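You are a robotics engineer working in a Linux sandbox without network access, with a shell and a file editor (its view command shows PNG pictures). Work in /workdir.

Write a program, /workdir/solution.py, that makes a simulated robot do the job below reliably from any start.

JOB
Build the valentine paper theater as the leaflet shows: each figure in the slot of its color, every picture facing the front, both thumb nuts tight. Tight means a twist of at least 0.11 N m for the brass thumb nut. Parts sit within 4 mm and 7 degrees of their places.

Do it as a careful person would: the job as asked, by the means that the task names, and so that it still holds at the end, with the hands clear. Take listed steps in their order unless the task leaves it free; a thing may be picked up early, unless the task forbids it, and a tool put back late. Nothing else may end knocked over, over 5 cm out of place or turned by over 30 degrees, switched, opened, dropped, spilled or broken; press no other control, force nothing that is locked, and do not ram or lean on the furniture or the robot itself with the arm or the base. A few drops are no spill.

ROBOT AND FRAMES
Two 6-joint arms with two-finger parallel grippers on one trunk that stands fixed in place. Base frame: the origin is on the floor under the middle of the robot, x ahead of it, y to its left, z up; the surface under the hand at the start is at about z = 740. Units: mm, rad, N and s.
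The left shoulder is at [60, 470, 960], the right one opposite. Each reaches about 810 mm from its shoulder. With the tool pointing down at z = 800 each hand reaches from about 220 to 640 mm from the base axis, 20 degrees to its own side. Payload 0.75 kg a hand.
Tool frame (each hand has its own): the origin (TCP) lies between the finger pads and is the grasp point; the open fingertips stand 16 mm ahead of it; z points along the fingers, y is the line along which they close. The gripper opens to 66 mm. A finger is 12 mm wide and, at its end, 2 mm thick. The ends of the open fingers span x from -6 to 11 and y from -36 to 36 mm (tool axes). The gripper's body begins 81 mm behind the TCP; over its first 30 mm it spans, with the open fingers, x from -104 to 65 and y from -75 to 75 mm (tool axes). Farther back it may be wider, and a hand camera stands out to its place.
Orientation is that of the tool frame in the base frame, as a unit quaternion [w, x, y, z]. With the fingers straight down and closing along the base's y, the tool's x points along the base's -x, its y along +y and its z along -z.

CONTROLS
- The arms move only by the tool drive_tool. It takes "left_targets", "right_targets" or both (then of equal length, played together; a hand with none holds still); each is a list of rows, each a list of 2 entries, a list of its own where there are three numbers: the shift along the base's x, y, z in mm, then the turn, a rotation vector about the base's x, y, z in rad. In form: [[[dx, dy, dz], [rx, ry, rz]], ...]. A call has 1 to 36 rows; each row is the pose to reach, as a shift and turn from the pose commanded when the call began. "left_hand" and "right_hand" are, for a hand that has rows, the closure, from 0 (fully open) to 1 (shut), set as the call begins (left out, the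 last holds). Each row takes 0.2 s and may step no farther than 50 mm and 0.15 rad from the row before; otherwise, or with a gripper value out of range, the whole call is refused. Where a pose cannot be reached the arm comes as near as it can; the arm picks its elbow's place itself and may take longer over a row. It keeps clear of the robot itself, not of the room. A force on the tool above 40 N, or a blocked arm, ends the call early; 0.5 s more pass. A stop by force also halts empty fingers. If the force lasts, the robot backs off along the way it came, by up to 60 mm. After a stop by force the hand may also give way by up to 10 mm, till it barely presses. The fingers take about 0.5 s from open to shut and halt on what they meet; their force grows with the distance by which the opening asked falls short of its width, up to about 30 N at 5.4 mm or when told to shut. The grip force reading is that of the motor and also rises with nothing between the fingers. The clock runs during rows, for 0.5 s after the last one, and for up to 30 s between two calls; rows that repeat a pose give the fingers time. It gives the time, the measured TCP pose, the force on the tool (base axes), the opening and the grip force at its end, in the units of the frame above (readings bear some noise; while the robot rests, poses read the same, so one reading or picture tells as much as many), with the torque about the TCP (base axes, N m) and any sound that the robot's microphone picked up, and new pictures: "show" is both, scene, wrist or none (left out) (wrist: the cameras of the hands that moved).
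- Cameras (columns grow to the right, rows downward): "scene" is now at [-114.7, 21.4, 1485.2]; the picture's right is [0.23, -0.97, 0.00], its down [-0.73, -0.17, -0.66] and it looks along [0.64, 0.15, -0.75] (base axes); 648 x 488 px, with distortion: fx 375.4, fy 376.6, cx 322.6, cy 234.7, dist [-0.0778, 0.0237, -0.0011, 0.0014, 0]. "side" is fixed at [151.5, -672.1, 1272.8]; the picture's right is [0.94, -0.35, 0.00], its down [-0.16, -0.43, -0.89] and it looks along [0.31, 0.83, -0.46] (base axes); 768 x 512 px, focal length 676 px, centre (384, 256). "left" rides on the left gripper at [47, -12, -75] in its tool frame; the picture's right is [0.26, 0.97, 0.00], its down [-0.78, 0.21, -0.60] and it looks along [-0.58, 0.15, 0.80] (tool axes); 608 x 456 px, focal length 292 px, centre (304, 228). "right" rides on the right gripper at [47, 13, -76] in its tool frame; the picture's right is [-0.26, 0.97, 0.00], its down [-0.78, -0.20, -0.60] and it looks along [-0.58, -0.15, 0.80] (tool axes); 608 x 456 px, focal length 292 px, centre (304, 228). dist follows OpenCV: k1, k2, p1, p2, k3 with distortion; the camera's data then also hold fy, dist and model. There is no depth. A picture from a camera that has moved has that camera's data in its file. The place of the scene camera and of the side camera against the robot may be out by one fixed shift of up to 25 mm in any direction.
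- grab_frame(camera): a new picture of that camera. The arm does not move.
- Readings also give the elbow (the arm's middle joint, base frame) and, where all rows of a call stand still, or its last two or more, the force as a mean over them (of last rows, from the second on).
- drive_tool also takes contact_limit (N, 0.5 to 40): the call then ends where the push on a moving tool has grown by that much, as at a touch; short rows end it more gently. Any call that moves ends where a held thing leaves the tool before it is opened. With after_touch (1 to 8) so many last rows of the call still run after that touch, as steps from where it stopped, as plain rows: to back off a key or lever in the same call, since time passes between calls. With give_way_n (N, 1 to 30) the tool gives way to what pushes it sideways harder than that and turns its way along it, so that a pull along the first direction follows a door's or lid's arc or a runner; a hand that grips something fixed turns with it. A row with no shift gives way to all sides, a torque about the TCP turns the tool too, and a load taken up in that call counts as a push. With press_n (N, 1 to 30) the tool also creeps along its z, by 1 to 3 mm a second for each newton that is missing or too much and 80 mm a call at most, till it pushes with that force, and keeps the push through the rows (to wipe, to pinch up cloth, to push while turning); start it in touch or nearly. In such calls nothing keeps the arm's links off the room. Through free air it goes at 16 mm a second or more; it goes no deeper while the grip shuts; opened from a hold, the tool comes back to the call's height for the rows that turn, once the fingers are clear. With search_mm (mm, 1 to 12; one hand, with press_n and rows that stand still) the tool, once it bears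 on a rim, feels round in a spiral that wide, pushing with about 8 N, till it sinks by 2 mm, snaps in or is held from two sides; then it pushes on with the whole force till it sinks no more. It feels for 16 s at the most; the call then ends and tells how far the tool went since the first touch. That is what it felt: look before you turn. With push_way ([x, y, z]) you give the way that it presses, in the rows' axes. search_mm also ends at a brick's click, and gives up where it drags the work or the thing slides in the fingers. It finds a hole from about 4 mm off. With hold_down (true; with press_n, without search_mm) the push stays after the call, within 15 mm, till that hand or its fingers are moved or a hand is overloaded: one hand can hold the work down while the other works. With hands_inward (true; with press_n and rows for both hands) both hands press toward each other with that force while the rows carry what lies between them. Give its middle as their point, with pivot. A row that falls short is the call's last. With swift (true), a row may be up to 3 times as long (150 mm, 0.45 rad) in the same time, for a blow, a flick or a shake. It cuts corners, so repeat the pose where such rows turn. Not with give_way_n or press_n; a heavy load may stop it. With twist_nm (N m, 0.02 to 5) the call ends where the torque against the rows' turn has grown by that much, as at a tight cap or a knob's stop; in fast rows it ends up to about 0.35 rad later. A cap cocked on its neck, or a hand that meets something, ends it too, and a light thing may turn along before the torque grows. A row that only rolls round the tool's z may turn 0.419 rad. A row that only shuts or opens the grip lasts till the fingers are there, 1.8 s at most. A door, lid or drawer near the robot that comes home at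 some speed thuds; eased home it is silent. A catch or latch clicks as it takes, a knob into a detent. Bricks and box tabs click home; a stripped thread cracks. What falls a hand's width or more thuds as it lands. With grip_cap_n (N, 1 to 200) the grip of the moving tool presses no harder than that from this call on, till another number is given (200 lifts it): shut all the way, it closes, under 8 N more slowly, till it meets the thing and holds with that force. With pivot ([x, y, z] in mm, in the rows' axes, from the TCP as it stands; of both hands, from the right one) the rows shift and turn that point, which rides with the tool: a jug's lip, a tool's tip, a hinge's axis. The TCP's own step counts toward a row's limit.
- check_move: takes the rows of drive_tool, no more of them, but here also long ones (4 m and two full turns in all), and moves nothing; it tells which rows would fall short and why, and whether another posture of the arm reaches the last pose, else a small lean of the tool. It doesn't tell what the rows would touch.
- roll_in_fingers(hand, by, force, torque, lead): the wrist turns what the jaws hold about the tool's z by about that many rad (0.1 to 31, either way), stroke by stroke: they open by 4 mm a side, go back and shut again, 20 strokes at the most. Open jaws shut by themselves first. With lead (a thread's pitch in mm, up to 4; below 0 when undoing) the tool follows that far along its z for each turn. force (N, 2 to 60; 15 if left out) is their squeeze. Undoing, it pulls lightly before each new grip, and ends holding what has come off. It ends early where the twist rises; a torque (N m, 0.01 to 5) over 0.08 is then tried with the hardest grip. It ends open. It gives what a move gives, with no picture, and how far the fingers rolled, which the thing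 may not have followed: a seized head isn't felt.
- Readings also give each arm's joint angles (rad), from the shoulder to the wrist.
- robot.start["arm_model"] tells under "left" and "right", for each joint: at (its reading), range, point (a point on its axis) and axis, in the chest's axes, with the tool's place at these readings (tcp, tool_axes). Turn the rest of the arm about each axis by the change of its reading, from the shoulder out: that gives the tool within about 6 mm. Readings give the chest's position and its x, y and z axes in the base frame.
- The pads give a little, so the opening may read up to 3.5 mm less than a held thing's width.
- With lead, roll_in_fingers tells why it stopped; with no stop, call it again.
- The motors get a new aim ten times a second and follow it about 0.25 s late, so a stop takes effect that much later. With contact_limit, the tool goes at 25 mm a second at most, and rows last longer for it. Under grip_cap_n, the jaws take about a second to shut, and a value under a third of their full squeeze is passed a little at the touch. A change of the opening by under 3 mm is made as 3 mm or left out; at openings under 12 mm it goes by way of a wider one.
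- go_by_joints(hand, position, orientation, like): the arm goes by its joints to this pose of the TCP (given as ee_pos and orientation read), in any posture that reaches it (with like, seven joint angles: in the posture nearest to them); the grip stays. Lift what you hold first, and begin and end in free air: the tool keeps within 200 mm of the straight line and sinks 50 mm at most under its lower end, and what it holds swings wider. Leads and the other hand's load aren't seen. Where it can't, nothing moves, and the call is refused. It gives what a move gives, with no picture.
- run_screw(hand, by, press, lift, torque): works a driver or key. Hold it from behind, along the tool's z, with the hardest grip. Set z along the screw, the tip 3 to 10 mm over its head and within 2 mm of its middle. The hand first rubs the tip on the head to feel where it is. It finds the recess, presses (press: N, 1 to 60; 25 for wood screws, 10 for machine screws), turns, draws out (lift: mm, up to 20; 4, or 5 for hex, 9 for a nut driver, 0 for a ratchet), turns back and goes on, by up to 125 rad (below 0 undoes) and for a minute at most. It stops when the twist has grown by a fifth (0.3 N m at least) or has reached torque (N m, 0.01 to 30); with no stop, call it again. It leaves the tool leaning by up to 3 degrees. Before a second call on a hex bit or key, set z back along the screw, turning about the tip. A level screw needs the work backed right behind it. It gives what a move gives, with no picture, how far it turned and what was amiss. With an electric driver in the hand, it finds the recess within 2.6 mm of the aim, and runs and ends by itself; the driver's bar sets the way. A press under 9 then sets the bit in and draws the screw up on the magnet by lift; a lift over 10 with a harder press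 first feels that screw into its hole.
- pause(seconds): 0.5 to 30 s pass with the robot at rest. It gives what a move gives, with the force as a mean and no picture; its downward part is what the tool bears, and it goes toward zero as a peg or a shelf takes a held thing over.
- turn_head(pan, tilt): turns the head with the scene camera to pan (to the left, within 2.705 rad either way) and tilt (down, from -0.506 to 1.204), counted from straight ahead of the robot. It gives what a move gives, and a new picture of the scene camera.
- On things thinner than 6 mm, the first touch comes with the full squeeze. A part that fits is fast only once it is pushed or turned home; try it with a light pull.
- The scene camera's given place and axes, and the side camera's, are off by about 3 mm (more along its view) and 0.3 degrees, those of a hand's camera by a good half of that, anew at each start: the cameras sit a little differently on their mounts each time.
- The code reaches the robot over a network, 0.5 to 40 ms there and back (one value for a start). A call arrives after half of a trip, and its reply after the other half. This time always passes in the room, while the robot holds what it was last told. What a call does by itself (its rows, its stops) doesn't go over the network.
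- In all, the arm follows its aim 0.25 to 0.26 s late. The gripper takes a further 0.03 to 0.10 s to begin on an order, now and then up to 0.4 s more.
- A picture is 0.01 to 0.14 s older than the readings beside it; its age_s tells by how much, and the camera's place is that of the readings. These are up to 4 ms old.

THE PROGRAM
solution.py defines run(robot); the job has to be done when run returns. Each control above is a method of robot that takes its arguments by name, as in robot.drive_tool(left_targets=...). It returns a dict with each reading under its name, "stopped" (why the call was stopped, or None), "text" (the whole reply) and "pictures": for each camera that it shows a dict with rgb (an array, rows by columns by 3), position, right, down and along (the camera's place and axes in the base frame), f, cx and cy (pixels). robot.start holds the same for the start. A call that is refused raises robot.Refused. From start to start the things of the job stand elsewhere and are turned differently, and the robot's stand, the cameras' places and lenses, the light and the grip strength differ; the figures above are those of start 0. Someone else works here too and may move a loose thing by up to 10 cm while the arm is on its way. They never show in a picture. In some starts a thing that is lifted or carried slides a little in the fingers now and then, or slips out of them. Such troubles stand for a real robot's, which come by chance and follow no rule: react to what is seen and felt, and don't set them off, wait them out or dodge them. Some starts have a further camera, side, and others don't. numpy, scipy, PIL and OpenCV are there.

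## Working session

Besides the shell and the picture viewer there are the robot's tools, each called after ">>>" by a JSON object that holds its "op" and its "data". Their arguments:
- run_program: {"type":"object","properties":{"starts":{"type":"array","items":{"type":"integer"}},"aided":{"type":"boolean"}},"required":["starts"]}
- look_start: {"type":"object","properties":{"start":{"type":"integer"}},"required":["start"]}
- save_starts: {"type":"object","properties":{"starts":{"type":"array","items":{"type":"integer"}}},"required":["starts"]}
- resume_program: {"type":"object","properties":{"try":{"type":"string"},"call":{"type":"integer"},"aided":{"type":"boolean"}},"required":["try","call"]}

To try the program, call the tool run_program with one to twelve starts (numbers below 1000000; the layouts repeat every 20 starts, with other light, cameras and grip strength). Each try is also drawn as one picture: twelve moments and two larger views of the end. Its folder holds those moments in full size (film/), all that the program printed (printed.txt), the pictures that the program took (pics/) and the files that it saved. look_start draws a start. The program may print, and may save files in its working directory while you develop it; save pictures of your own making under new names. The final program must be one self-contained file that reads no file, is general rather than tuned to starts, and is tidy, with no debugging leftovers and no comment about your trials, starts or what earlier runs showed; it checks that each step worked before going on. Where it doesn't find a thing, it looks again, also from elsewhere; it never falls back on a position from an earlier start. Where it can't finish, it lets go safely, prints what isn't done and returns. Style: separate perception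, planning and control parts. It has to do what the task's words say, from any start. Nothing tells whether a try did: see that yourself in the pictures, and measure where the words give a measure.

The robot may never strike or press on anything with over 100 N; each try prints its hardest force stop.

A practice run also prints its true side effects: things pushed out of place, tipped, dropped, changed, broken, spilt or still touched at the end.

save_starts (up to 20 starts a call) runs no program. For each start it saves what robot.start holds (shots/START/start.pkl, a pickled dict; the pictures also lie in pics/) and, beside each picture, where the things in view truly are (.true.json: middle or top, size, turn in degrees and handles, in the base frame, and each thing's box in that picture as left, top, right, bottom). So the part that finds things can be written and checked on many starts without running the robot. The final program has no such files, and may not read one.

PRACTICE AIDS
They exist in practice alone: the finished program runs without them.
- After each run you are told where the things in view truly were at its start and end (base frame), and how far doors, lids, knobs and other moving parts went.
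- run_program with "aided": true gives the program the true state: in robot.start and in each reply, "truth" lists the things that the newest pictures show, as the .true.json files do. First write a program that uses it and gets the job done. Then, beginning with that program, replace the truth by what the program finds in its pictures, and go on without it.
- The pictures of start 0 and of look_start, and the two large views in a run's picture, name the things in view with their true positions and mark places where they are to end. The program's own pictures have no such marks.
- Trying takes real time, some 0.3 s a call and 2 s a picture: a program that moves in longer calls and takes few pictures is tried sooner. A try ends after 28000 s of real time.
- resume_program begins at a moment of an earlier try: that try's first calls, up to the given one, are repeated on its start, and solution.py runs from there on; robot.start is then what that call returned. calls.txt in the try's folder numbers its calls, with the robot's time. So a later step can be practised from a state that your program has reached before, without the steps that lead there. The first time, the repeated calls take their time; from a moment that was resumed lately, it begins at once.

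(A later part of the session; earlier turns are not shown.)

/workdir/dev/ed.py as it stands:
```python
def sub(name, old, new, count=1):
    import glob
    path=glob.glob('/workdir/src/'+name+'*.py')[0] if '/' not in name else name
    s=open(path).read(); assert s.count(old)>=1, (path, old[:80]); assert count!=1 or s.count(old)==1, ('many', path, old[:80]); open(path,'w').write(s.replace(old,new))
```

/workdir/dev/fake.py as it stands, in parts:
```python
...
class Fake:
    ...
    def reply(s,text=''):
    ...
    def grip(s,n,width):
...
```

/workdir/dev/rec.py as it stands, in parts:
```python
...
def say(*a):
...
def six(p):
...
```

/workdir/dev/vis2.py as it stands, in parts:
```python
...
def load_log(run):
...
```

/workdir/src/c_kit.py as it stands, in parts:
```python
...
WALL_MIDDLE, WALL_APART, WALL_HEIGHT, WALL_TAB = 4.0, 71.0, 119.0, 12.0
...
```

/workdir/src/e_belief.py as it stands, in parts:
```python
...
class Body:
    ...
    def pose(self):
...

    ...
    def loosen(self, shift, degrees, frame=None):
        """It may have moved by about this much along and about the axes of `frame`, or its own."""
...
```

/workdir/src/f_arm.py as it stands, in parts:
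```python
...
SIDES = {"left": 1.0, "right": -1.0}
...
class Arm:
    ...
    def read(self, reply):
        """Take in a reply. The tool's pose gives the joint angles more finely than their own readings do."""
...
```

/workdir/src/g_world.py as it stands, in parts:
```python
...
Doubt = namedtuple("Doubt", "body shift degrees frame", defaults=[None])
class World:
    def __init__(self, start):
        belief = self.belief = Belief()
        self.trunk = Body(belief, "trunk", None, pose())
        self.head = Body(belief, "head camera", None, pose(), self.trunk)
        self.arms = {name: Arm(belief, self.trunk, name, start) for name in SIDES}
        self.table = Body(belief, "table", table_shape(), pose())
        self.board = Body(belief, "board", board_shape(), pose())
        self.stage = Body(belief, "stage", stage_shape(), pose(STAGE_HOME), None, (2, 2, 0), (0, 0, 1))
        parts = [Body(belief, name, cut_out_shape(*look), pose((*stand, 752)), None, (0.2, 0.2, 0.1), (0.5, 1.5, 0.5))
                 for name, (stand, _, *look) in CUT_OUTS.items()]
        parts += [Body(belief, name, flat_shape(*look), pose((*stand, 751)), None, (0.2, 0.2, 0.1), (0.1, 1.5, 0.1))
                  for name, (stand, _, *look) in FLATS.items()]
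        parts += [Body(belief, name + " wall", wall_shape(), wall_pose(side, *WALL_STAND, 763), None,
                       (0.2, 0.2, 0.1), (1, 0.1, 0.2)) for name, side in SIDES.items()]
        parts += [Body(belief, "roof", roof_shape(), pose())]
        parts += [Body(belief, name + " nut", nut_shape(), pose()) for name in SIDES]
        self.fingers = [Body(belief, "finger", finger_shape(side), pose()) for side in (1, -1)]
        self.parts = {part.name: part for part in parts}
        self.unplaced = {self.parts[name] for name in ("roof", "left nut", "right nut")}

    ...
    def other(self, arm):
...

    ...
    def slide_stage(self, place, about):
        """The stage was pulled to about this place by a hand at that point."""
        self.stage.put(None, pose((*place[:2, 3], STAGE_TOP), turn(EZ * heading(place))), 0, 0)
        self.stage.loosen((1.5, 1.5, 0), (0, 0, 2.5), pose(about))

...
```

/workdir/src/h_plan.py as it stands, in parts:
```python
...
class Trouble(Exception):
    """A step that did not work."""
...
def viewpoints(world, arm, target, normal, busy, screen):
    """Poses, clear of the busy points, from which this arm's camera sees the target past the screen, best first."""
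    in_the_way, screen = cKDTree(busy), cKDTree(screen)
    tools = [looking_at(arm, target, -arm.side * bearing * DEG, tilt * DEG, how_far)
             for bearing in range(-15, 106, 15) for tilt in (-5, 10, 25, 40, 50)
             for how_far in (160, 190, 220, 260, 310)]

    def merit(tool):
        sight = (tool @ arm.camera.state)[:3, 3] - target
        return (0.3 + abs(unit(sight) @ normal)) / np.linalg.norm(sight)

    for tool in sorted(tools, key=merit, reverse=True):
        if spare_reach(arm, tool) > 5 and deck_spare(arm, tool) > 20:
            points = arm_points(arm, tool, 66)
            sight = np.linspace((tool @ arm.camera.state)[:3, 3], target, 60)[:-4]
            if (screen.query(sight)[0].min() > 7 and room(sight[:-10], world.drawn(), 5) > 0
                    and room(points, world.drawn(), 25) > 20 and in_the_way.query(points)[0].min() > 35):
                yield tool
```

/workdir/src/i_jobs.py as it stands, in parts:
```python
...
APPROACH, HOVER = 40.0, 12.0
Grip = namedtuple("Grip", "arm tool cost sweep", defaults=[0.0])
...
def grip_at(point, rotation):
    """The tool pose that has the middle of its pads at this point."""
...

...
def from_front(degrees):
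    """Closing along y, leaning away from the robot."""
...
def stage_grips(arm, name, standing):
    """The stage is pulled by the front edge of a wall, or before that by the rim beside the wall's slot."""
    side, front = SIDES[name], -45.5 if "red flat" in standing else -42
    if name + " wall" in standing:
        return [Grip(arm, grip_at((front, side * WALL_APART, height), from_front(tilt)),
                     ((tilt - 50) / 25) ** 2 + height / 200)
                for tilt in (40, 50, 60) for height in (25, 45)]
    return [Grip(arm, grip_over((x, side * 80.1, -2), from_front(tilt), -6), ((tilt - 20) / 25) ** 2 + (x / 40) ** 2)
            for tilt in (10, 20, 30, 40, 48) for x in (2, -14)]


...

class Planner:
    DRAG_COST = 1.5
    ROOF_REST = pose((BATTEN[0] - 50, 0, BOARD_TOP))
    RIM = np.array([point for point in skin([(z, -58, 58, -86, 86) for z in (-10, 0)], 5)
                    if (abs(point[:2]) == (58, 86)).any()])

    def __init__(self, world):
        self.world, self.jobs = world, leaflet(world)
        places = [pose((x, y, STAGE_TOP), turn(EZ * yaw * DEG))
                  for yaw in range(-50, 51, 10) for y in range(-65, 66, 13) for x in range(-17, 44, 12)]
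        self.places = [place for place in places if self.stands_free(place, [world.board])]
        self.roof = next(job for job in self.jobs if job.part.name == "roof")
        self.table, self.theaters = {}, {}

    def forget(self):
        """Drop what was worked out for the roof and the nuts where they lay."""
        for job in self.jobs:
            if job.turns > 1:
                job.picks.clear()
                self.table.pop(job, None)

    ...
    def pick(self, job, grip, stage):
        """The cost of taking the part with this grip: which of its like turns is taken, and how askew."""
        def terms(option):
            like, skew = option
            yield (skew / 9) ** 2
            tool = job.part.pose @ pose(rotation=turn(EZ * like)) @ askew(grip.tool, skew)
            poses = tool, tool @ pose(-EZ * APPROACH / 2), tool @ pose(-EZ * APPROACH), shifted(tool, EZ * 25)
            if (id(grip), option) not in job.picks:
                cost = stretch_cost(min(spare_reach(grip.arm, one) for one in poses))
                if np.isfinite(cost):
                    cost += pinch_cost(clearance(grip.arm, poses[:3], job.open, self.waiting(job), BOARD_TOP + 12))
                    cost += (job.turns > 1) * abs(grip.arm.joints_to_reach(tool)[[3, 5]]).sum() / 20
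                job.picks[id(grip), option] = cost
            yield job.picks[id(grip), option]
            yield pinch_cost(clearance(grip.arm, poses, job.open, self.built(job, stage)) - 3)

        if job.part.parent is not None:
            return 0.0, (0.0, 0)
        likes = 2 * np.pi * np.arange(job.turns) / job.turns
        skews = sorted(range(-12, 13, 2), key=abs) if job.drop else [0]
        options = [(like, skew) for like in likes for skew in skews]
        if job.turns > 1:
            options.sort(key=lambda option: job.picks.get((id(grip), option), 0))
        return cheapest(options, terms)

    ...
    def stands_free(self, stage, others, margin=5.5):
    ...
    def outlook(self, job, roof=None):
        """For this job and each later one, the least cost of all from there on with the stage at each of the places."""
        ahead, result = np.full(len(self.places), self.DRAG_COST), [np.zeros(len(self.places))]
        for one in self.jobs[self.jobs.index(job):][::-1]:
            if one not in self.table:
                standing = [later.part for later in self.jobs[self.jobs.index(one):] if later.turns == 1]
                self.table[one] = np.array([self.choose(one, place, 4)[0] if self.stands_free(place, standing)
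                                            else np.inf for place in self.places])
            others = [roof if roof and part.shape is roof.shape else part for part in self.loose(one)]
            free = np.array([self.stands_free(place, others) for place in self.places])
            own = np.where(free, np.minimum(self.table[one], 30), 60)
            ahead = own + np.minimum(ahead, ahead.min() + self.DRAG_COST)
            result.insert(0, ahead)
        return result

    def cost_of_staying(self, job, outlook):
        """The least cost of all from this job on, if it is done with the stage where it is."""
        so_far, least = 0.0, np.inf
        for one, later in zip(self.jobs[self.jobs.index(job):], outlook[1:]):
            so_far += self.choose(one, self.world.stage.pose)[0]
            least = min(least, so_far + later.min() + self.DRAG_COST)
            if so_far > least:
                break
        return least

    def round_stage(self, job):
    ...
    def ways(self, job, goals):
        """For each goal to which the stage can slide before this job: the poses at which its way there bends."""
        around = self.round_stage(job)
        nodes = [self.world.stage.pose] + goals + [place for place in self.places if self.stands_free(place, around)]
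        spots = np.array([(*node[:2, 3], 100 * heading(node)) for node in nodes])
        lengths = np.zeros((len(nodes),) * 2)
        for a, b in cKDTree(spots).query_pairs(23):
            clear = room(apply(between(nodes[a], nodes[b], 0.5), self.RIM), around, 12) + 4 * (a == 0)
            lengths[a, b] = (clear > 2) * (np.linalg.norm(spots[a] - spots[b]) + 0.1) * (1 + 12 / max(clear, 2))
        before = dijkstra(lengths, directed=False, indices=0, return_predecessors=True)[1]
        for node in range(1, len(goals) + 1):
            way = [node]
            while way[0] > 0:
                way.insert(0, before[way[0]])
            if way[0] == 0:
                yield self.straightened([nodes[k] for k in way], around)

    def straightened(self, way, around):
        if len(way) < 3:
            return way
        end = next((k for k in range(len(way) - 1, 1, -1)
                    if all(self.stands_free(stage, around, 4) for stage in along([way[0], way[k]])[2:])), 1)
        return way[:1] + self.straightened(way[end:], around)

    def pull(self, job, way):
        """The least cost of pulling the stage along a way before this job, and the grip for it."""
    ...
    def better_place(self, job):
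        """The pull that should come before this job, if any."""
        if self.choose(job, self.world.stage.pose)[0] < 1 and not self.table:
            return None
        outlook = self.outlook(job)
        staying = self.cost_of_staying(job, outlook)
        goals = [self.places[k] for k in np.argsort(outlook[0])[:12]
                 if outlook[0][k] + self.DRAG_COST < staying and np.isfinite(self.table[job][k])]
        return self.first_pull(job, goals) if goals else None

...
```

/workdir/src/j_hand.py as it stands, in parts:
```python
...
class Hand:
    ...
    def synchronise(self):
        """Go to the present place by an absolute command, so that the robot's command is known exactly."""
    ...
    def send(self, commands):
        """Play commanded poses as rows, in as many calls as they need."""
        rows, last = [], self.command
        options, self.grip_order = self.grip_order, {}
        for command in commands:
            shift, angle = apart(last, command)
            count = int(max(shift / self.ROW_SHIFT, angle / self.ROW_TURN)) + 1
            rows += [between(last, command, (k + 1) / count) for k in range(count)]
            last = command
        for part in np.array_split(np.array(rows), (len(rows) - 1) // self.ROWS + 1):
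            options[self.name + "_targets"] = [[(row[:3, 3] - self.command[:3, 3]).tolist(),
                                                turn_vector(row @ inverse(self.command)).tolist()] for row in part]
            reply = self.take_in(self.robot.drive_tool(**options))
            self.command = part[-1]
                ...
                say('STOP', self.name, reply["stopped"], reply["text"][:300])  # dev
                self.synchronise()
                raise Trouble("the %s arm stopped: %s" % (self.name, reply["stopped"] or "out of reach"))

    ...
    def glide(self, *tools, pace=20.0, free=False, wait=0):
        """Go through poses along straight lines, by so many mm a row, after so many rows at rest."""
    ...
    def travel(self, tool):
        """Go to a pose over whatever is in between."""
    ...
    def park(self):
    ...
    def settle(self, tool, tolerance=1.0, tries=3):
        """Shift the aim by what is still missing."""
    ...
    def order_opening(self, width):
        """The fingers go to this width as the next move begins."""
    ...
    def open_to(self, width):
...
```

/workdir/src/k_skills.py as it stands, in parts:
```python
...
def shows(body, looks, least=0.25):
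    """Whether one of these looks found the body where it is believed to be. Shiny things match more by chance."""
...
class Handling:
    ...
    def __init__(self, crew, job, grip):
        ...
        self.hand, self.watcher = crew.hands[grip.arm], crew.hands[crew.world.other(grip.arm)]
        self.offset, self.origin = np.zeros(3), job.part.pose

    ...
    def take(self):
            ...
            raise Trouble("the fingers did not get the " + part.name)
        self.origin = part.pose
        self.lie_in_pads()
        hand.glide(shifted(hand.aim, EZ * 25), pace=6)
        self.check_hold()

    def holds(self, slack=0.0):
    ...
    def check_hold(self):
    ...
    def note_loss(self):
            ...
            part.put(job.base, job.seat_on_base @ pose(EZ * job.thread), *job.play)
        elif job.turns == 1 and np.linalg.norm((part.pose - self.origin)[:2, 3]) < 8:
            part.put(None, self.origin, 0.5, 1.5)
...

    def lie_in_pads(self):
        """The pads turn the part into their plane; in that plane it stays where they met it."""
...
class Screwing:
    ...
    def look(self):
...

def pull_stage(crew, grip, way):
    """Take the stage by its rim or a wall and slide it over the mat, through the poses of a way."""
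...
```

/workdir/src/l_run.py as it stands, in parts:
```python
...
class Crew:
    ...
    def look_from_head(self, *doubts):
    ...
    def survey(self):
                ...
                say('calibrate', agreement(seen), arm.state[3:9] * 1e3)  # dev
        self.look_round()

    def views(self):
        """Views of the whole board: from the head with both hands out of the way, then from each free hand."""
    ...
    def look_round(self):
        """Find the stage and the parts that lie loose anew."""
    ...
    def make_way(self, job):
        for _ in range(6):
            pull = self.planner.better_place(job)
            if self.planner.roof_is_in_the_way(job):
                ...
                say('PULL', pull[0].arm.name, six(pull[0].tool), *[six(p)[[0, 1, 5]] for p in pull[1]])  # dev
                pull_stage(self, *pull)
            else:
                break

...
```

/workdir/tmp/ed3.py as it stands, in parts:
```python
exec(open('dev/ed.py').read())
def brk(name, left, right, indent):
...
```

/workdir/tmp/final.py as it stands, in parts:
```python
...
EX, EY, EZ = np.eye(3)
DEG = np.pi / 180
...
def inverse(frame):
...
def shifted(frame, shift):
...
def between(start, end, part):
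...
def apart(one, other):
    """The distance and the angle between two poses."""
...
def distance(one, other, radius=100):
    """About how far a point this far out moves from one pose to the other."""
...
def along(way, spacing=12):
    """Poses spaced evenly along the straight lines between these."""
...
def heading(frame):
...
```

```bash
cd /workdir; python3 tmp/f.py 026_start206 blue\ sky 516 524 | cut -c1-220; python3 tmp/f.py 026_start206 red 682 686 | cut -c1-220; python3 tmp/f.py 026_start215 red 592 596 | cut -c1-220;  echo; grep -v "candidate\|^left_\|^right_\|stroke\|back\| nut " runs/026_start217/out.txt | sed -n '/JOB red flat/,$p' | grep "JOB\|PULL\|pulled\|gripped\|handle\|stage \|TROUBLE" | grep -v "  left" | uniq -f1 | cut -c1-150
```

```text
516 drive right 3 [ 1. -5. -1.] [687.4, -298.3, 865.6] 22.0 0.1 [15.1, -0.7, -1.6] [([691.0, -299.0, 810.0], -90.0, 0)]  []
517 drive right 3 [  1.  -3. -14.] [688.9, -299.6, 867.5] 22.0 0.0 [-16.1, 0.3, 1.5] [([691.0, -299.0, 810.0], -90.0, 0)]  []
518 drive right 3 [0. 0. 0.] [687.4, -300.0, 867.1] 4.2 29.0 [-11.9, -1.0, 2.1] [([690.0, -299.0, 810.0], -90.0, 1)]  []
519 drive right 7 [ 1. -0. 45.] [685.2, -299.3, 879.0] 3.5 28.9 [6.6, 0.7, -8.5] [([689.0, -298.0, 822.0], -90.0, 2)]  []
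520 drive right 3 [0. 0. 0.] [689.2, -300.7, 894.5] 11.4 0.1 [5.5, 0.2, -2.3] [([687.0, -299.0, 810.0], -90.0, 4)]  []
521 drive right 7 [-12. -27.  20.] [680.6, -327.6, 918.2] 11.4 0.1 [17.2, 0.9, -0.9] [([687.0, -299.0, 810.0], -90.0, 4)]  []
522 drive right 24 [-436.  -13.  107.] [247.3, -345.2, 1049.9] 11.4 0.0 [5.2, 1.6, 2.1] [([687.0, -299.0, 810.0], -90.0, 4)]  []
523 grab_ scene 0  [([687.0, -299.0, 810.0], -90.0, 4)]  []
682 drive left 3 [-1. -6.  1.] [688.4, 249.2, 859.4] 23.5 0.0 [-14.7, 3.2, 0.9] [([691.0, 245.0, 810.0], -90.0, 0)]  []
683 drive left 3 [0. 0. 0.] [687.5, 248.7, 859.0] 5.1 29.1 [4.9, 1.6, 4.8] [([691.0, 245.0, 810.0], -90.0, 0)]  []
684 drive left 7 [ 1. -0. 45.] [681.4, 242.4, 872.1] 3.3 28.8 [8.6, -1.9, -7.9] [([687.0, 241.0, 822.0], -89.0, 4)]  []
685 drive left 3 [0. 0. 0.] [687.4, 242.9, 891.3] 11.2 0.1 [1.3, -0.4, -2.0] [([687.0, 246.0, 810.0], -90.0, 4)]  []
592 drive left 3 [-0. -1. -0.] [687.5, 251.5, 864.2] 21.8 0.1 [-13.9, 2.3, 1.6] [([690.0, 245.0, 810.0], -90.0, 0)]  []
593 drive left 3 [0. 0. 0.] [686.0, 250.6, 864.5] 4.8 32.6 [-4.9, 3.7, 3.7] [([689.0, 245.0, 810.0], -90.0, 1)]  []
594 drive left 7 [-0. -0. 46.] [679.3, 245.1, 873.4] 3.3 33.1 [-1.5, 1.0, -9.8] [([685.0, 242.0, 819.0], -90.0, 5)]  []
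595 drive left 3 [0. 0. 0.] [686.6, 245.0, 894.9] 11.0 0.2 [12.0, -2.0, -2.0] [([685.0, 246.0, 810.0], -90.0, 4)]  []

525 JOB red flat left 2.93 tilt 38.0 sweep 0.0 drop 5 skew 10
554    WIDE stage 0.23 0.44 [ 0.9 -0.1  0.   0.   0.  -0.2]
559 JOB roof left 1.66 tilt 40.0 sweep 0.0 drop 0 skew 0
734 PULL left [-48.3  71.   53.1   0.  140.    0. ] [  7. -65. -40.]
743   at handle [ 1.5  0.5  0.5 -0.1 -0.   0.3] [-5.5  4.8  2.5]
744   gripped 11.2
747   pulled [11.7 49.6 -0.   0.  -0.  13.6] 0.68 0.7 [-10.1  14.1   7. ] 11.8
749    WIDE stage 0.2 0.65 [ 7.4  6.8  0.  -0.   0.   7.3]
750   pulled [11.  48.4 -0.   0.   0.  14.2] 0.67 0.69 [-6.  18.7  5. ] 12.7
752 TROUBLE the left arm stopped: stopped in row 9 (left hand): the held thing left the tool; the commanded pose is now the measured one
756    WIDE stage 0.25 0.56 [  2.7 -27.7  -0.    0.    0.    5.5]
756    stage 0.56 [ 37.2 -61.1 764.    0.    0.  -20.3]
885 TROUBLE no hand can bring the bush to its place
887    stage 0.54 [ 37.7 -58.7 764.    0.    0.  -20.7]
888 TROUBLE no hand can bring the bush to its place
889    stage 0.56 [ 37.7 -59.4 764.   -0.    0.  -20.8]
890 TROUBLE no hand can bring the bush to its place
891    stage 0.57 [ 37.7 -59.7 764.   -0.    0.  -20.8]
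892 TROUBLE no hand can bring the bush to its place
893    stage 0.56 [ 37.7 -59.8 764.   -0.    0.  -20.8]
894 TROUBLE no hand can bring the bush to its place
895 TROUBLE no hand can bring the heart to its place
896    stage 0.55 [ 37.6 -60.  764.   -0.    0.  -20.8]
897 TROUBLE no hand can bring the heart to its place
898    stage 0.56 [ 37.6 -60.  764.   -0.    0.  -20.8]
899 TROUBLE no hand can bring the heart to its place
900    stage 0.56 [ 37.5 -60.1 764.   -0.    0.  -20.8]
901 TROUBLE no hand can bring the heart to its place
902    stage 0.57 [ 37.5 -60.1 764.   -0.    0.  -20.8]
903 TROUBLE no hand can bring the heart to its place
```

```bash
cd /workdir; cat > tmp/g.py <<'E'
exec(open('dev/vis2.py').read())
L=load_log('026_start210')
for k in (586,587,588,589):
    n,kw,r=L[k]; print(k,n,{a:len(b) if isinstance(b,list) else b for a,b in kw.items()}); print('   ',[l[:400] for l in r['text'].split('\n') if not l.startswith(('right','chest','head'))])
E
python3 tmp/g.py | cut -c1-1000; grep -v "candidate\|^left_\|^right_" runs/026_start215/out.txt | sed -n '/JOB right wall/,/JOB green/p' | grep "JOB\|PULL\|pulled\|gripped\|handle\|stage \|TROUBLE" | uniq -f1 | cut -c1-150;  grep -A12 "TROUBLE the right arm stopped" runs/026_start215/out.txt | head -5 | cut -c1-150; grep -B14 "TROUBLE the right arm stopped" runs/026_start215/out.txt | grep -v "^left_\|^right_"| cut -c1-150
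```

```text
586 drive_tool {'right_targets': 4}
    ['time: 1123.4', 'left_ee_pos: [249.9, 343.3, 1049.9]', 'left_orientation: [-0.008, -0.001, 1.0, 0.008]', 'left_force: [1.8, -1.0, 0.3]', 'left_ft_torque: [0.01, -0.04, -0.06]', 'left_gripper_width: 38.2', 'left_grip_force: 0.2', 'left_joint angles: [0.592, -0.417, 0.0, 2.018, -0.003, 1.564, 0.593]', 'left_elbow: [4.1, 507.1, 1258.0]']
587 drive_tool {'left_hand': 0.0, 'left_targets': 3}
    ['time: 1125.4', 'left_ee_pos: [250.9, 343.3, 1070.0]', 'left_orientation: [-0.005, -0.003, 1.0, 0.007]', 'left_force: [-1.3, -0.4, -4.4]', 'left_ft_torque: [-0.02, -0.07, 0.03]', 'left_gripper_width: 66.0', 'left_grip_force: 0.0', 'left_joint angles: [0.59, -0.417, 0.0, 1.951, -0.005, 1.625, 0.593]', 'left_elbow: [4.1, 507.1, 1258.0]', "left joints allow a turn about the tool's z of: [3.491, -2.443]"]
588 drive_tool {'left_targets': 21}
    ['time: 1129.8', 'left_ee_pos: [383.9, -33.9, 1072.4]', 'left_orientation: [0.401, 0.0, 0.916, 0.022]', 'left_force: [-4.2, 12.7, -4.3]', 'left_ft_torque: [-0.01, 0.04, -0.08]', 'left_gripper_width: 66.0', 'left_grip_force: 0.1', 'left_joint angles: [1.237, 0.764, 0.0, 0.562, -0.787, 1.538, 1.148]', 'left_elbow: [142.1, 232.9, 1135.2]', 'left hand out of reach, approached as far as the arm can: row 19 (row 19: the arm would meet the other arm; short by 12.0 mm and 0.035 rad)', "left joints allow a turn about the tool's z of: [1.92, 0.0]"]
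589 go_by_joints {'hand': 'left', 'position': 3, 'orientation': 4, 'like': 7}
    ['time: 1130.5', 'left_ee_pos: [383.9, -33.0, 1073.3]', 'left_orientation: [0.401, -0.002, 0.916, 0.023]', 'left_force: [-3.1, 9.6, -3.8]', 'left_ft_torque: [-0.16, 0.03, 0.0]', 'left_gripper_width: 66.0', 'left_grip_force: 0.0', 'left_joint angles: [1.237, 0.766, 0.0, 0.557, -0.787, 1.545, 1.148]', 'left_elbow: [142.1, 232.9, 1135.2]']
400 JOB right wall right 0.42 tilt 35.0 sweep 0.0 drop 0 skew 0
445   left [ 0.1 -0.2 -0.1 -0.   0.  -0.2] [401.    0.8] [181.     0.48] stage [ -2.1  39.7 764.    0.    0.   20.3]
446 TROUBLE no hand can bring the blue flat to its place
453    stage 0.62 [ -2.1  39.7 764.    0.    0.   20.3]
454 TROUBLE no hand can bring the blue flat to its place
455    stage 0.62 [ -2.1  39.7 764.    0.    0.   20.3]
456 TROUBLE no hand can bring the blue flat to its place
457    stage 0.62 [ -2.1  39.7 764.    0.    0.   20.3]
458 TROUBLE no hand can bring the blue flat to its place
459    stage 0.62 [ -2.1  39.7 764.   -0.   -0.   20.3]
460 TROUBLE no hand can bring the blue flat to its place
461 JOB green flat left 1.7 tilt 46.0 sweep 0.0 drop 10 skew 0
822 TROUBLE the right arm stopped: out of reach
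827    WIDE stage 0.27 0.55 [  1.5 -18.5   0.   -0.   -0.   -1.8]
827    stage 0.55 [-10.5 -49.4 764.   -0.   -0.  -21.1]
827    candidate right nut 0.92 1.56 [-131.5 -134.9  748.     0.     0.     0. ]
827    candidate right nut 0.38 0.38 [164. 358. 740.   0.   0.   0.]
815   at handle [ 0.5  2.3 -0.8 -0.  -0.3  0.5] [-4.  -2.7  3. ]
816   gripped 11.0
819    WIDE stage 0.12 0.6 [-21.4   9.1  -0.    0.   -0.   18.5]
820   pulled [-31.9  17.5   0.   -0.   -0.   20.9] 0.69 0.66 [-4.7 -6.3  2.4] 12.8
821 STOP right None time: 1599.2
822 TEXT ['stopped (right hand): the held thing left the tool; the commanded pose is now the measured one']
822 TROUBLE the right arm stopped: out of reach
```

```bash
cd /workdir; for s in 026_start206 026_start215 026_start217 026_start214 026_start205 025_start117; do echo == $s; grep "JOB red\|JOB left wall\|PULL\|pulled\|gripped" runs/$s/out.txt | sed -n '/JOB left wall/,$p' | grep -v "left wall" | sed 's/  */ /g; s/^[0-9]* //; s/ 0\. 1[345]0\. 0\. //' | awk '/^PULL/{printf "\n%s ::",$0; next} /^JOB/{printf "\n-- red"; next} /gripped/{printf " g%s",$2; next} {gsub(/[\[\]]/," "); n=split($0,a," "); printf " | %d %d %d F%d,%d o%s",a[2],a[3],a[7],a[10],a[11],a[13]}'; echo; done | cut -c1-260
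```

```text
== 026_start206

PULL left [-46.2 71. 52.4] [ -5. -52. -30.] :: g11.2 | 6 14 4 F-6,9 o11.4 | 1 7 0 F5,-4 o11.2 | 0 0 0 F-2,6 o11.2
PULL right [-44.8 -71. 33.1] [ 7. 65. 40.] :: g11.2 | 4 -16 -4 F-11,-9 o11.4 | 0 0 0 F-3,-4 o11.2
PULL right [-44.8 -71. 33.1] [ 7. -65. -40.] :: g11.0 | -15 9 6 F-2,-4 o11.7 | -5 1 0 F-6,-5 o11.7 | -4 0 0 F5,8 o11.7
PULL left [-46.2 71. 52.4] [-5. 52. 30.] :: g11.0 | -11 -7 -5 F-2,6 o11.7 | -7 -2 -1 F-4,8 o11.7 | -7 -2 -1 F-6,8 o11.7
-- red
PULL right [-49.7 -71. 32.4] [ 7. -13. -10.] [ 7. -65. -40.] :: g11.0 | -16 12 7 F-4,-4 o11.4 | -5 1 1 F-3,-3 o11.4 | -4 0 0 F-10,-6 o11.7 | 2 -3 1 F-4,-7 o11.9 | 1 -4 1 F-5,-10 o12.1 | 1 -3 0 F-9,-12 o12.1
PULL left [-49.7 71. 52.4] [-5. 52. 30.] :: g11.0 | -11 -8 -6 F0,1 o11.4 | -3 -1 0 F-6,8 o11.4 | -3 0 0 F-8,10 o11.4 g11.2 | 5 9 4 F-11,11 o11.2 | 8 6 2 F3,-3 o11.4 | 8 5 2 F5,-3 o11.7
== 026_start215

PULL right [-46.2 -71. 32.4] [ 7. -65. -40.] :: g11.0 | -14 7 5 F-2,0 o11.4 | -7 0 1 F-4,-5 o11.7 | -6 0 1 F-6,-6 o11.7
PULL right [-46.2 -71. 32.4] [-5. 52. 30.] :: g11.0 | -1 -8 -2 F-4,-5 o11.2 | -1 -9 -1 F-4,-5 o11.2 | 0 -8 -1 F-3,-5 o11.2
-- red
-- red
PULL right [-49.7 -71. 32.4] [ 7. -65. -40.] :: g11.0 | -31 17 20 F-4,-6 o12.8
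PULL right [-49.7 -71. 32.4] [ 7. 65. 30.] :: g11.0 | 13 -39 -8 F-15,-18 o11.2 | 12 -38 -7 F4,-7 o11.7 | 10 -37 -9 F6,-10 o12.1 g11.0 | 14 15 6 F4,-7 o11.2 | 14 14 5 F5,-3 o11.9 | 13 12 5 F8,-2 o12.1
== 026_start217

PULL left [-44.8 71. 33.1] [ 7. -65. -50.] :: g11.2 | 2 12 3 F-4,4 o11.2 | 0 3 0 F-6,6 o11.2
PULL left [-44.8 71. 53.1] [ 7. 65. 40.] :: g11.2 | -12 -6 -5 F-3,6 o11.5 | -5 -1 0 F-6,5 o11.5 | -5 -1 0 F-3,0 o11.5
PULL left [-44.8 71. 33.1] [ 7. -65. -40.] :: g11.2 | 3 41 6 F-12,14 o11.2 | 0 -11 0 F-1,5 o11.2 | 0 -10 0 F11,-6 o11.2
PULL right [-44.8 -71. 33.1] [-5. 52. 20.] :: g11.2 | 11 -17 -5 F-13,-15 o11.5 | 11 -17 -5 F9,3 o11.8 | 11 -17 -5 F9,2 o12.4
-- red
PULL left [-48.3 71. 53.1] [ 7. -65. -40.] :: g11.2 | 11 49 13 F-10,14 o11.8 | 11 48 14 F-6,18 o12.7
== 026_start214

-- red g11.3 | -22 -17 -5 F-13,7 o11.8 | -12 -9 -7 F-8,2 o12.3 | -10 -6 -6 F-6,0 o12.9
== 026_start205

-- red g11.3 | -21 -15 -5 F-12,6 o11.5 | -10 -12 -4 F-9,2 o11.7 | -2 0 -3 F-5,0 o12.2
== 025_start117

PULL left [-44.8 71. 33.1] [ 7. -65. -50.] :: g11.2 | 3 13 4 F-9,7 o11.6 | 0 5 0 F-6,5 o11.6 | 0 5 0 F-4,5 o11.6
PULL left [-44.8 71. 53.1] [ 7. 65. 40.] :: g11.2 | -12 -6 -7 F-2,5 o11.6 | -10 -4 -6 F-5,6 o12.6 | -9 -3 -4 F-4,3 o12.9
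PULL left [-44.8 71. 33.1] [ 7. -65. -40.] :: g11.2 | 2 17 4 F-10,8 o11.6 | 0 2 0 F0,3 o11.6
PULL left [-44.8 71. 53.1] [-5. 52. 20.] :: g11.2 | -8 -8 -4 F-2,4 o11.6 | -6 -3 -2 F-5,4 o11.6 | -6 -2 -2 F-4,2 o11.6
-- red
-- red
-- red
-- red
-- red
```

```bash
cd /workdir; cat dev/plans.py dev/lay.py; grep calibrate runs/026_start215/out.txt runs/026_start206/out.txt runs/026_start217/out.txt | awk 'NR%3==0' | cut -c1-140
```

```text
exec(open('/workdir/dev/lay.py').read())
for k in eval(sys.argv[1]):
    w,b,T,st=layout(k); P=Planner(w); t=time.time(); out=[]
    for i,j in enumerate(P.jobs):
        for n in range(6):
            p=P.better_place(j)
            if P.roof_is_in_the_way(j):
                w.parts['roof'].put(None,P.ROOF_REST,0,0); out.append('PARK'); P.forget(); continue
            if not p: break
            g,W=p; S=W[-1]; w.stage.put(None,S,0,0); out.append(f'[{g.arm.name[0]}{np.sign(g.tool[1,3]):+.0f} {tilt(g)}{"~"*(len(W)-1)}:{S[0,3]:.0f},{S[1,3]:.0f},{heading(S)/DEG:.0f}]')
        c,g=P.choose(j,w.stage.pose); out.append(f'{c:.1f}/{tilt(g)}'+(f'd{P.fit(j,g)[1]}' if P.fit(j,g)[1] else '')+(f's{P.pick(j,g,w.stage.pose)[1][1]}' if P.pick(j,g,w.stage.pose)[1][1] else '')+(f'w{g.sweep/DEG:.0f}' if g.sweep else '') if g else '-')
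        j.part.put(w.stage,j.seat,0,0)
    out.append('home' if P.first_pull(None,[pose(STAGE_HOME)]) else 'NOHOME')
    print(k,b,len(P.places),round(time.time()-t),'s',*out,flush=True)
exec(open('/workdir/dev/vis2.py').read())
def layout(k):
    st=pickle.load(open(f'/workdir/shots/{k}/start.pkl','rb')); T=json.load(open(f'/workdir/shots/{k}/pics/000_scene.true.json'))['things']
    for c in('left','right','side'):
        f=f'/workdir/shots/{k}/pics/000_{c}.true.json'
        if os.path.exists(f): T+=[t for t in json.load(open(f))['things'] if not any(u['name']==t['name'] and u['centre']==t['centre'] for u in T)]
    b=[t for t in T if 'board' in t['name']][0]['centre']; w=World(st); w.trunk.put(None,pose((-b[0],-b[1],0)),0,0)
    r=[t for t in T if 'roof' in t['name']][0]
    w.parts['roof'].put(None,pose((r['centre'][0]-b[0],r['centre'][1]-b[1],r['centre'][2]-10),turn(EZ*(r['yaw']+90)*DEG)),0,0)
    N=sorted([t for t in T if 'nut' in t['name']],key=lambda t:-t['centre'][1])
    for n,t in zip(SIDES,N): w.parts[n+' nut'].put(None,pose((t['centre'][0]-b[0],t['centre'][1]-b[1],748)),0,0)
    w.unplaced=set(); return w,b[:2],T,st
def tilt(g): return round(np.arccos(-g.tool[2,2])/DEG)
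runs/026_start215/out.txt:9 calibrate 0.8 [ -1.98   2.18  -1.72  12.46   6.   -15.01]
runs/026_start215/out.txt:16 calibrate 0.79 [-21.54  -4.57   2.46  91.68 -39.13   1.46]
runs/026_start206/out.txt:9 calibrate 0.77 [-13.8    1.46  -8.28  51.57  10.98 -82.33]
runs/026_start206/out.txt:16 calibrate 0.78 [ -3.81  -1.07   2.36  20.57 -22.58  38.32]
runs/026_start217/out.txt:9 calibrate 0.81 [ 15.63   1.78   2.21 -49.58  25.59 -23.76]
runs/026_start217/out.txt:16 calibrate 0.79 [  7.35  -0.2   -0.34 -10.4   10.95  -7.89]
```

```bash
cd /workdir; cat > tmp/ed4.py <<'E'
exec(open('dev/ed.py').read())
# lifting out of the stand
sub('k_','''        self.origin = part.pose
        self.lie_in_pads()
        hand.glide(shifted(hand.aim, EZ * 25), pace=6)
        self.check_hold()
''','''        self.origin, self.taken_at = part.pose, self.arm.pose
        self.lie_in_pads()
        for rise in (25, 12, 12):
            if self.arm.pose[2, 3] < self.taken_at[2, 3] + 18:
                hand.glide(shifted(hand.aim, EZ * rise), pace=6)
                say('  lifted', (self.arm.pose - self.taken_at)[:3, 3], self.arm.opening, self.arm.force)  # dev
        self.check_hold()
''')
sub('k_','self.offset, self.origin = np.zeros(3), job.part.pose','self.offset, self.origin, self.taken_at = np.zeros(3), job.part.pose, grip.arm.pose')
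sub('k_','np.linalg.norm((part.pose - self.origin)[:2, 3]) < 8','np.linalg.norm((self.arm.pose - self.taken_at)[:2, 3]) < 15')
sub('i_','range(-12, 13, 2)','range(-16, 17, 2)')
# the other arm
sub('j_','''                self.synchronise()
                raise Trouble("the %s arm stopped''','''                self.world.arm_gap += 20 * ("other arm" in reply["text"])
                self.synchronise()
                raise Trouble("the %s arm stopped''')
sub('g_','''        self.parts = {part.name: part for part in parts}
''','''        self.parts, self.arm_gap = {part.name: part for part in parts}, 38.0
''')
sub('h_','in_the_way.query(points)[0].min() > 35','in_the_way.query(points)[0].min() > world.arm_gap')
# pulls
sub('i_','''    side, front = SIDES[name], -45.5 if "red flat" in standing else -42
    if name + " wall" in standing:
        return [Grip(arm, grip_at((front, side * WALL_APART, height), from_front(tilt)),
                     ((tilt - 50) / 25) ** 2 + height / 200)
''','''    side = SIDES[name]
    if name + " wall" in standing:
        front = -43 if "red flat" in standing else -40
        return [Grip(arm, grip_at((front, side * WALL_APART, height), from_front(tilt)),
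                     ((tilt - 50) / 25) ** 2 + height / 200)
''')
sub('i_','''        end = next((k for k in range(len(way) - 1, 1, -1)
                    if all(self.stands_free(stage, around, 4) for stage in along([way[0], way[k]])[2:])), 1)
''','''
        def is_wide(start, end):
            return all(self.stands_free(stage, around, min(11, 3 + min(distance(stage, start), distance(stage, end)) / 6))
                       for stage in along([start, end])[2:])

        end = next((k for k in range(len(way) - 1, 1, -1) if is_wide(way[0], way[k])), 1)
''')
sub('i_','''        ahead, result = np.full(len(self.places), self.DRAG_COST), [np.zeros(len(self.places))]
''','''        ahead, result = np.zeros(len(self.places)), [np.zeros(len(self.places))]
''')
sub('i_','''            ahead = own + np.minimum(ahead, ahead.min() + self.DRAG_COST)
''','''            ahead = own + (ahead + self.drags).min(1)
''')
sub('i_','''        self.table, self.theaters = {}, {}
''','''        self.table, self.theaters = {}, {}
        self.drags = np.array([self.drag_costs(place) for place in self.places]) * (1 - np.eye(len(self.places)))

    def drag_costs(self, stage):
        """The cost of pulling the stage from this pose to each of the places. Turning it strains the grip most."""
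        away = spots(self.places) - spots([stage])
        return self.DRAG_COST + np.linalg.norm(away[:, :2], axis=1) / 300 + np.abs(away[:, 2]) / 90
''')
sub('i_','''class Planner:
    DRAG_COST = 1.5
''','''def spots(places):
    """Poses on the mat as points: x, y and the turn as an arc in mm."""
    return np.array([(*place[:2, 3], 100 * heading(place)) for place in places])


class Planner:
    DRAG_COST = 1.2
''')
sub('i_','''        spots = np.array([(*node[:2, 3], 100 * heading(node)) for node in nodes])
        lengths = np.zeros((len(nodes),) * 2)
        for a, b in cKDTree(spots).query_pairs(23):''','''        points, lengths = spots(nodes), np.zeros((len(nodes),) * 2)
        for a, b in cKDTree(points).query_pairs(23):''')
sub('i_','np.linalg.norm(spots[a] - spots[b])','np.linalg.norm(points[a] - points[b])')
sub('i_','''        so_far, least = 0.0, np.inf
''','''        so_far, least, drags = 0.0, np.inf, self.drag_costs(self.world.stage.pose)
''')
sub('i_','''            least = min(least, so_far + later.min() + self.DRAG_COST)
            if so_far > least:
                break
        return least
''','''            least = min(least, so_far + (later + drags).min())
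            if so_far > least:
                break
        return min(least, so_far)
''')
sub('i_','''        staying = self.cost_of_staying(job, outlook)
        goals = [self.places[k] for k in np.argsort(outlook[0])[:12]
                 if outlook[0][k] + self.DRAG_COST < staying and np.isfinite(self.table[job][k])]
''','''        staying, moving = self.cost_of_staying(job, outlook), outlook[0] + self.drag_costs(self.world.stage.pose)
        goals = [self.places[k] for k in np.argsort(moving)[:20] if moving[k] < staying and np.isfinite(self.table[job][k])]
''')
old=open('src/k_skills.py').read(); i=old.index('def pull_stage(')
open('src/k_skills.py','w').write(old[:i]+'''class Pulling:
    """Takes the stage by its rim or a wall and slides it over the mat."""

    LEG = 32.0

    def __init__(self, crew, grip):
        self.crew, self.world, self.stage, self.grip = crew, crew.world, crew.world.stage, grip
        self.hand, by_rim = crew.hands[grip.arm], grip.tool[2, 3] < 15
        self.doubt, self.width = Doubt(self.stage, (5, 5, 0), (0, 0, 5)), 16 if by_rim else 21
        self.away = pose(EZ * APPROACH) @ grip.tool if by_rim else grip.tool @ pose(-EZ * APPROACH)

    def on_stage(self, tool):
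        return inverse(self.stage.pose) @ tool

    def take_hold(self):
        hand, stage, near = self.hand, self.stage, between(self.grip.tool, self.away, 0.3)
        self.crew.hands[self.world.other(hand.arm)].park()
        hand.order_opening(self.width)
        hand.travel(stage.pose @ self.away)
        if not shows(stage, [hand.look(self.doubt)]):
            raise Trouble("the stage is not where it was seen")
        for _ in range(4):
            hand.glide(stage.pose @ near, pace=6)
            hand.look(self.doubt)
            hand.settle(stage.pose @ near, 0.8)
            hand.glide(shifted(hand.aim, (stage.pose @ self.grip.tool - hand.arm.pose)[:3, 3]), pace=4)
            say('  at handle', six(inverse(stage.pose @ self.grip.tool) @ hand.arm.pose), hand.arm.force)  # dev
            if apart(self.on_stage(hand.arm.pose), self.grip.tool)[0] < 3:
                break
        hand.open_to(0)
        say('  gripped', hand.arm.opening)  # dev
        return abs(hand.arm.opening - 11) < 2.5

    def leg(self, goal):
        """Pull toward a pose near by, with the aim as far ahead as it has had to be so far, and see where that led."""
        hand, stage = self.hand, self.stage
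        held, aim = self.on_stage(hand.arm.pose), self.on_stage(hand.aim)
        hand.glide(*[place @ aim for place in along([stage.pose, goal])[1:]], pace=7)
        self.world.slide_stage(hand.arm.pose @ inverse(held), hand.arm.pose[:3, 3])
        hand.look(self.doubt)
        say('  pulled', six(inverse(goal) @ stage.pose), 'lead', (hand.aim - hand.arm.pose)[:3, 3], 'slip', six(inverse(self.grip.tool) @ self.on_stage(hand.arm.pose)), hand.arm.force, hand.arm.opening)  # dev

    def strained(self):
        """Whether the stage hangs on something, or is working its way out of the fingers."""
        hand = self.hand
        slip, twist = apart(self.on_stage(hand.arm.pose), self.grip.tool)
        return np.linalg.norm((hand.aim - hand.arm.pose)[:2, 3]) > 16 or slip > 8 or twist > 13 * DEG

    def run(self, way):
        hand, stage = self.hand, self.stage
        gripped = self.take_hold()
        goals = along([stage.pose] + way, self.LEG)[1:] + way[-1:] * 2
        while gripped and goals and not self.strained():
            goal = goals.pop(0)
            off = distance(stage.pose, goal)
            if off > 6:
                self.leg(between(stage.pose, goal, min(0.9, 1.3 * self.LEG / off)))
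        hand.glide(pose(EZ * (hand.aim[2, 3] - hand.arm.pose[2, 3])) @ hand.arm.pose)
        hand.open_to(self.width + 4 * (self.width > 16))
        stage.loosen((1, 1, 0), (0, 0, 1))
        hand.glide(stage.pose @ self.away, pace=6)
        hand.look(self.doubt)
        self.crew.look_from_head(self.doubt)
        say('  stage at', six(stage.pose), 'trunk', six(self.world.trunk.pose))  # dev
        if not gripped:
            raise Trouble("the fingers did not get the stage")
''')
sub('l_','''                pull_stage(self, *pull)
            else:''','''                Pulling(self, pull[0]).run(pull[1])
            else:''')
sub('l_','''                pull_stage(self, *pull)
''','''                Pulling(self, pull[0]).run(pull[1])
''')
sub('g_','''        """The stage was pulled to about this place by a hand at that point."""
''','''        """The stage was pulled to about this place by a hand at that point. The board may have gone along a little."""
        self.trunk.loosen((0.7, 0.7, 0), (0, 0, 0.07), pose())
''')
sub('l_','''        self.look_round()

    def park_roof''','''        self.world.trunk.loosen((4, 4, 0), (0, 0, 0.4), pose())
        self.look_round()

    def park_roof''')
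sub('l_','for _ in range(6):\n            pull','for _ in range(8):\n            pull')
E
python3 tmp/ed4.py; export OMP_NUM_THREADS=1 OPENBLAS_NUM_THREADS=1; sed -i 's/w,b,T,st=layout(k); P=Planner(w)/w,b,T,st=layout(k); w.trunk.put(None,shifted(w.trunk.pose,(-float(os.environ.get("DX",0)),0,0)),0,0); P=Planner(w)/' dev/plans.py; (DX=6 python3 dev/plans.py "[15,17]" > tmp/p1.txt &) ; python3 dev/plans.py "[6,17,5]"; sleep 5; cat tmp/p1.txt
```

```text
6 [560.0, -27.0] 287 126 s PARK [r-1 30~:-5,-39,0] 0.7/30 [r-1 30:7,-39,10] [r+1 40~~~:-5,-13,50] 1.0/38 [r+1 40~~:7,-26,20] [r+1 48:7,-26,10] [r-1 20~:-5,-26,-10] 0.8/42 [r-1 30~~:-5,26,10] 1.7/46 0.5/35 0.2/35 [r-1 50~~~~:-5,-52,-30] 3.0/38s-12 [r-1 40~~~~~~:-5,52,30] 1.1/46d10 [l+1 50~~~~:-5,-26,-10] 1.1/46d10 [r-1 50~~~:-5,39,20] 3.8/46d10s12 1.5/40 2.7/24w36 5.0/40w36 1.6/50 0.3/42 home
17 [560.0, 23.0] 287 127 s PARK [r-1 40~:7,-13,-10] [l+1 30~~:-5,-52,-30] 1.1/38 [l+1 30~~~~:-5,6,5] [r-1 30:-5,13,10] 1.1/38 [r-1 30~~:-5,-26,-10] 1.6/46 [l+1 20~:-5,0,10] 1.2/46 0.2/35 0.4/35 [r-1 50~~~:-5,-52,-30] 3.9/46d10s-12 [r-1 50~~~~~~:-5,52,20] 0.9/42d10 [r-1 50~~~~~~:-5,-52,-20] 1.1/42d10 [r-1 50~~~~:-5,39,0] 3.6/42d10s12 0.8/40 2.2/16w36 [r-1 50~~:-5,-39,0] 3.0/24w36 [r-1 50~~:-5,26,10] 1.6/50 0.2/42 home
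5 [510.0, 23.0] 287 141 s PARK [r-1 30~:-5,-13,0] 1.2/38 0.9/38 1.1/46 0.6/38 0.0/25 0.2/35 3.4/46d20s-4 1.7/46d10 1.5/46d10 1.1/38d5s4 1.0/40 2.1/16w36 2.5/24w36 1.6/50 0.2/42 home
15 [560.0, -27.0] 287 127 s PARK [r-1 30~:-5,-39,0] 1.1/38 [r-1 30:7,-39,10] [r+1 48:7,-26,20] [r+1 40~~:-5,-13,50] 1.2/42 [r+1 40~~:7,-26,20] [r+1 48:7,-39,10] [r-1 30~:1,-26,-5] 1.4/46 [r-1 30~~~:-5,39,20] 1.4/38 0.7/45 [l+1 50~~~~~:-5,-52,-30] 0.2/35 3.8/38s-14 [r-1 40~~~~~~:-5,52,30] 1.1/46d10 [l+1 50~~~~~~:-5,-52,-20] 0.7/38d5 [r-1 50~~~~~:-5,39,20] 4.5/46d10s14 1.6/50 2.8/24w36 5.2/40w36 1.6/50 0.4/42 home
17 [560.0, 23.0] 287 130 s PARK [l+1 40~:7,-13,-10] [l+1 40~~:-5,-52,-30] 1.2/38 [l+1 30~~~~~:1,-26,25] 1.4/42 [l+1 30~~~:-5,-39,-20] 1.4/38 [l+1 30~~:-5,13,-0] [r-1 30:-5,26,10] 0.9/42 0.2/35 [l+1 50~~~:-5,-39,-20] 0.6/35 5.1/46d20s-12 [r-1 50~~~~:-5,39,20] 1.1/46d10 [l+1 50~~~~~:-5,-52,-20] 1.1/46d10 [r-1 50~~~~:-5,39,0] 3.9/46d10s12 0.8/40 2.4/16w36 [r-1 50~~:-5,-39,0] 3.1/24w36 [r-1 50~~~:-5,39,20] 1.6/50 0.1/38 home
```

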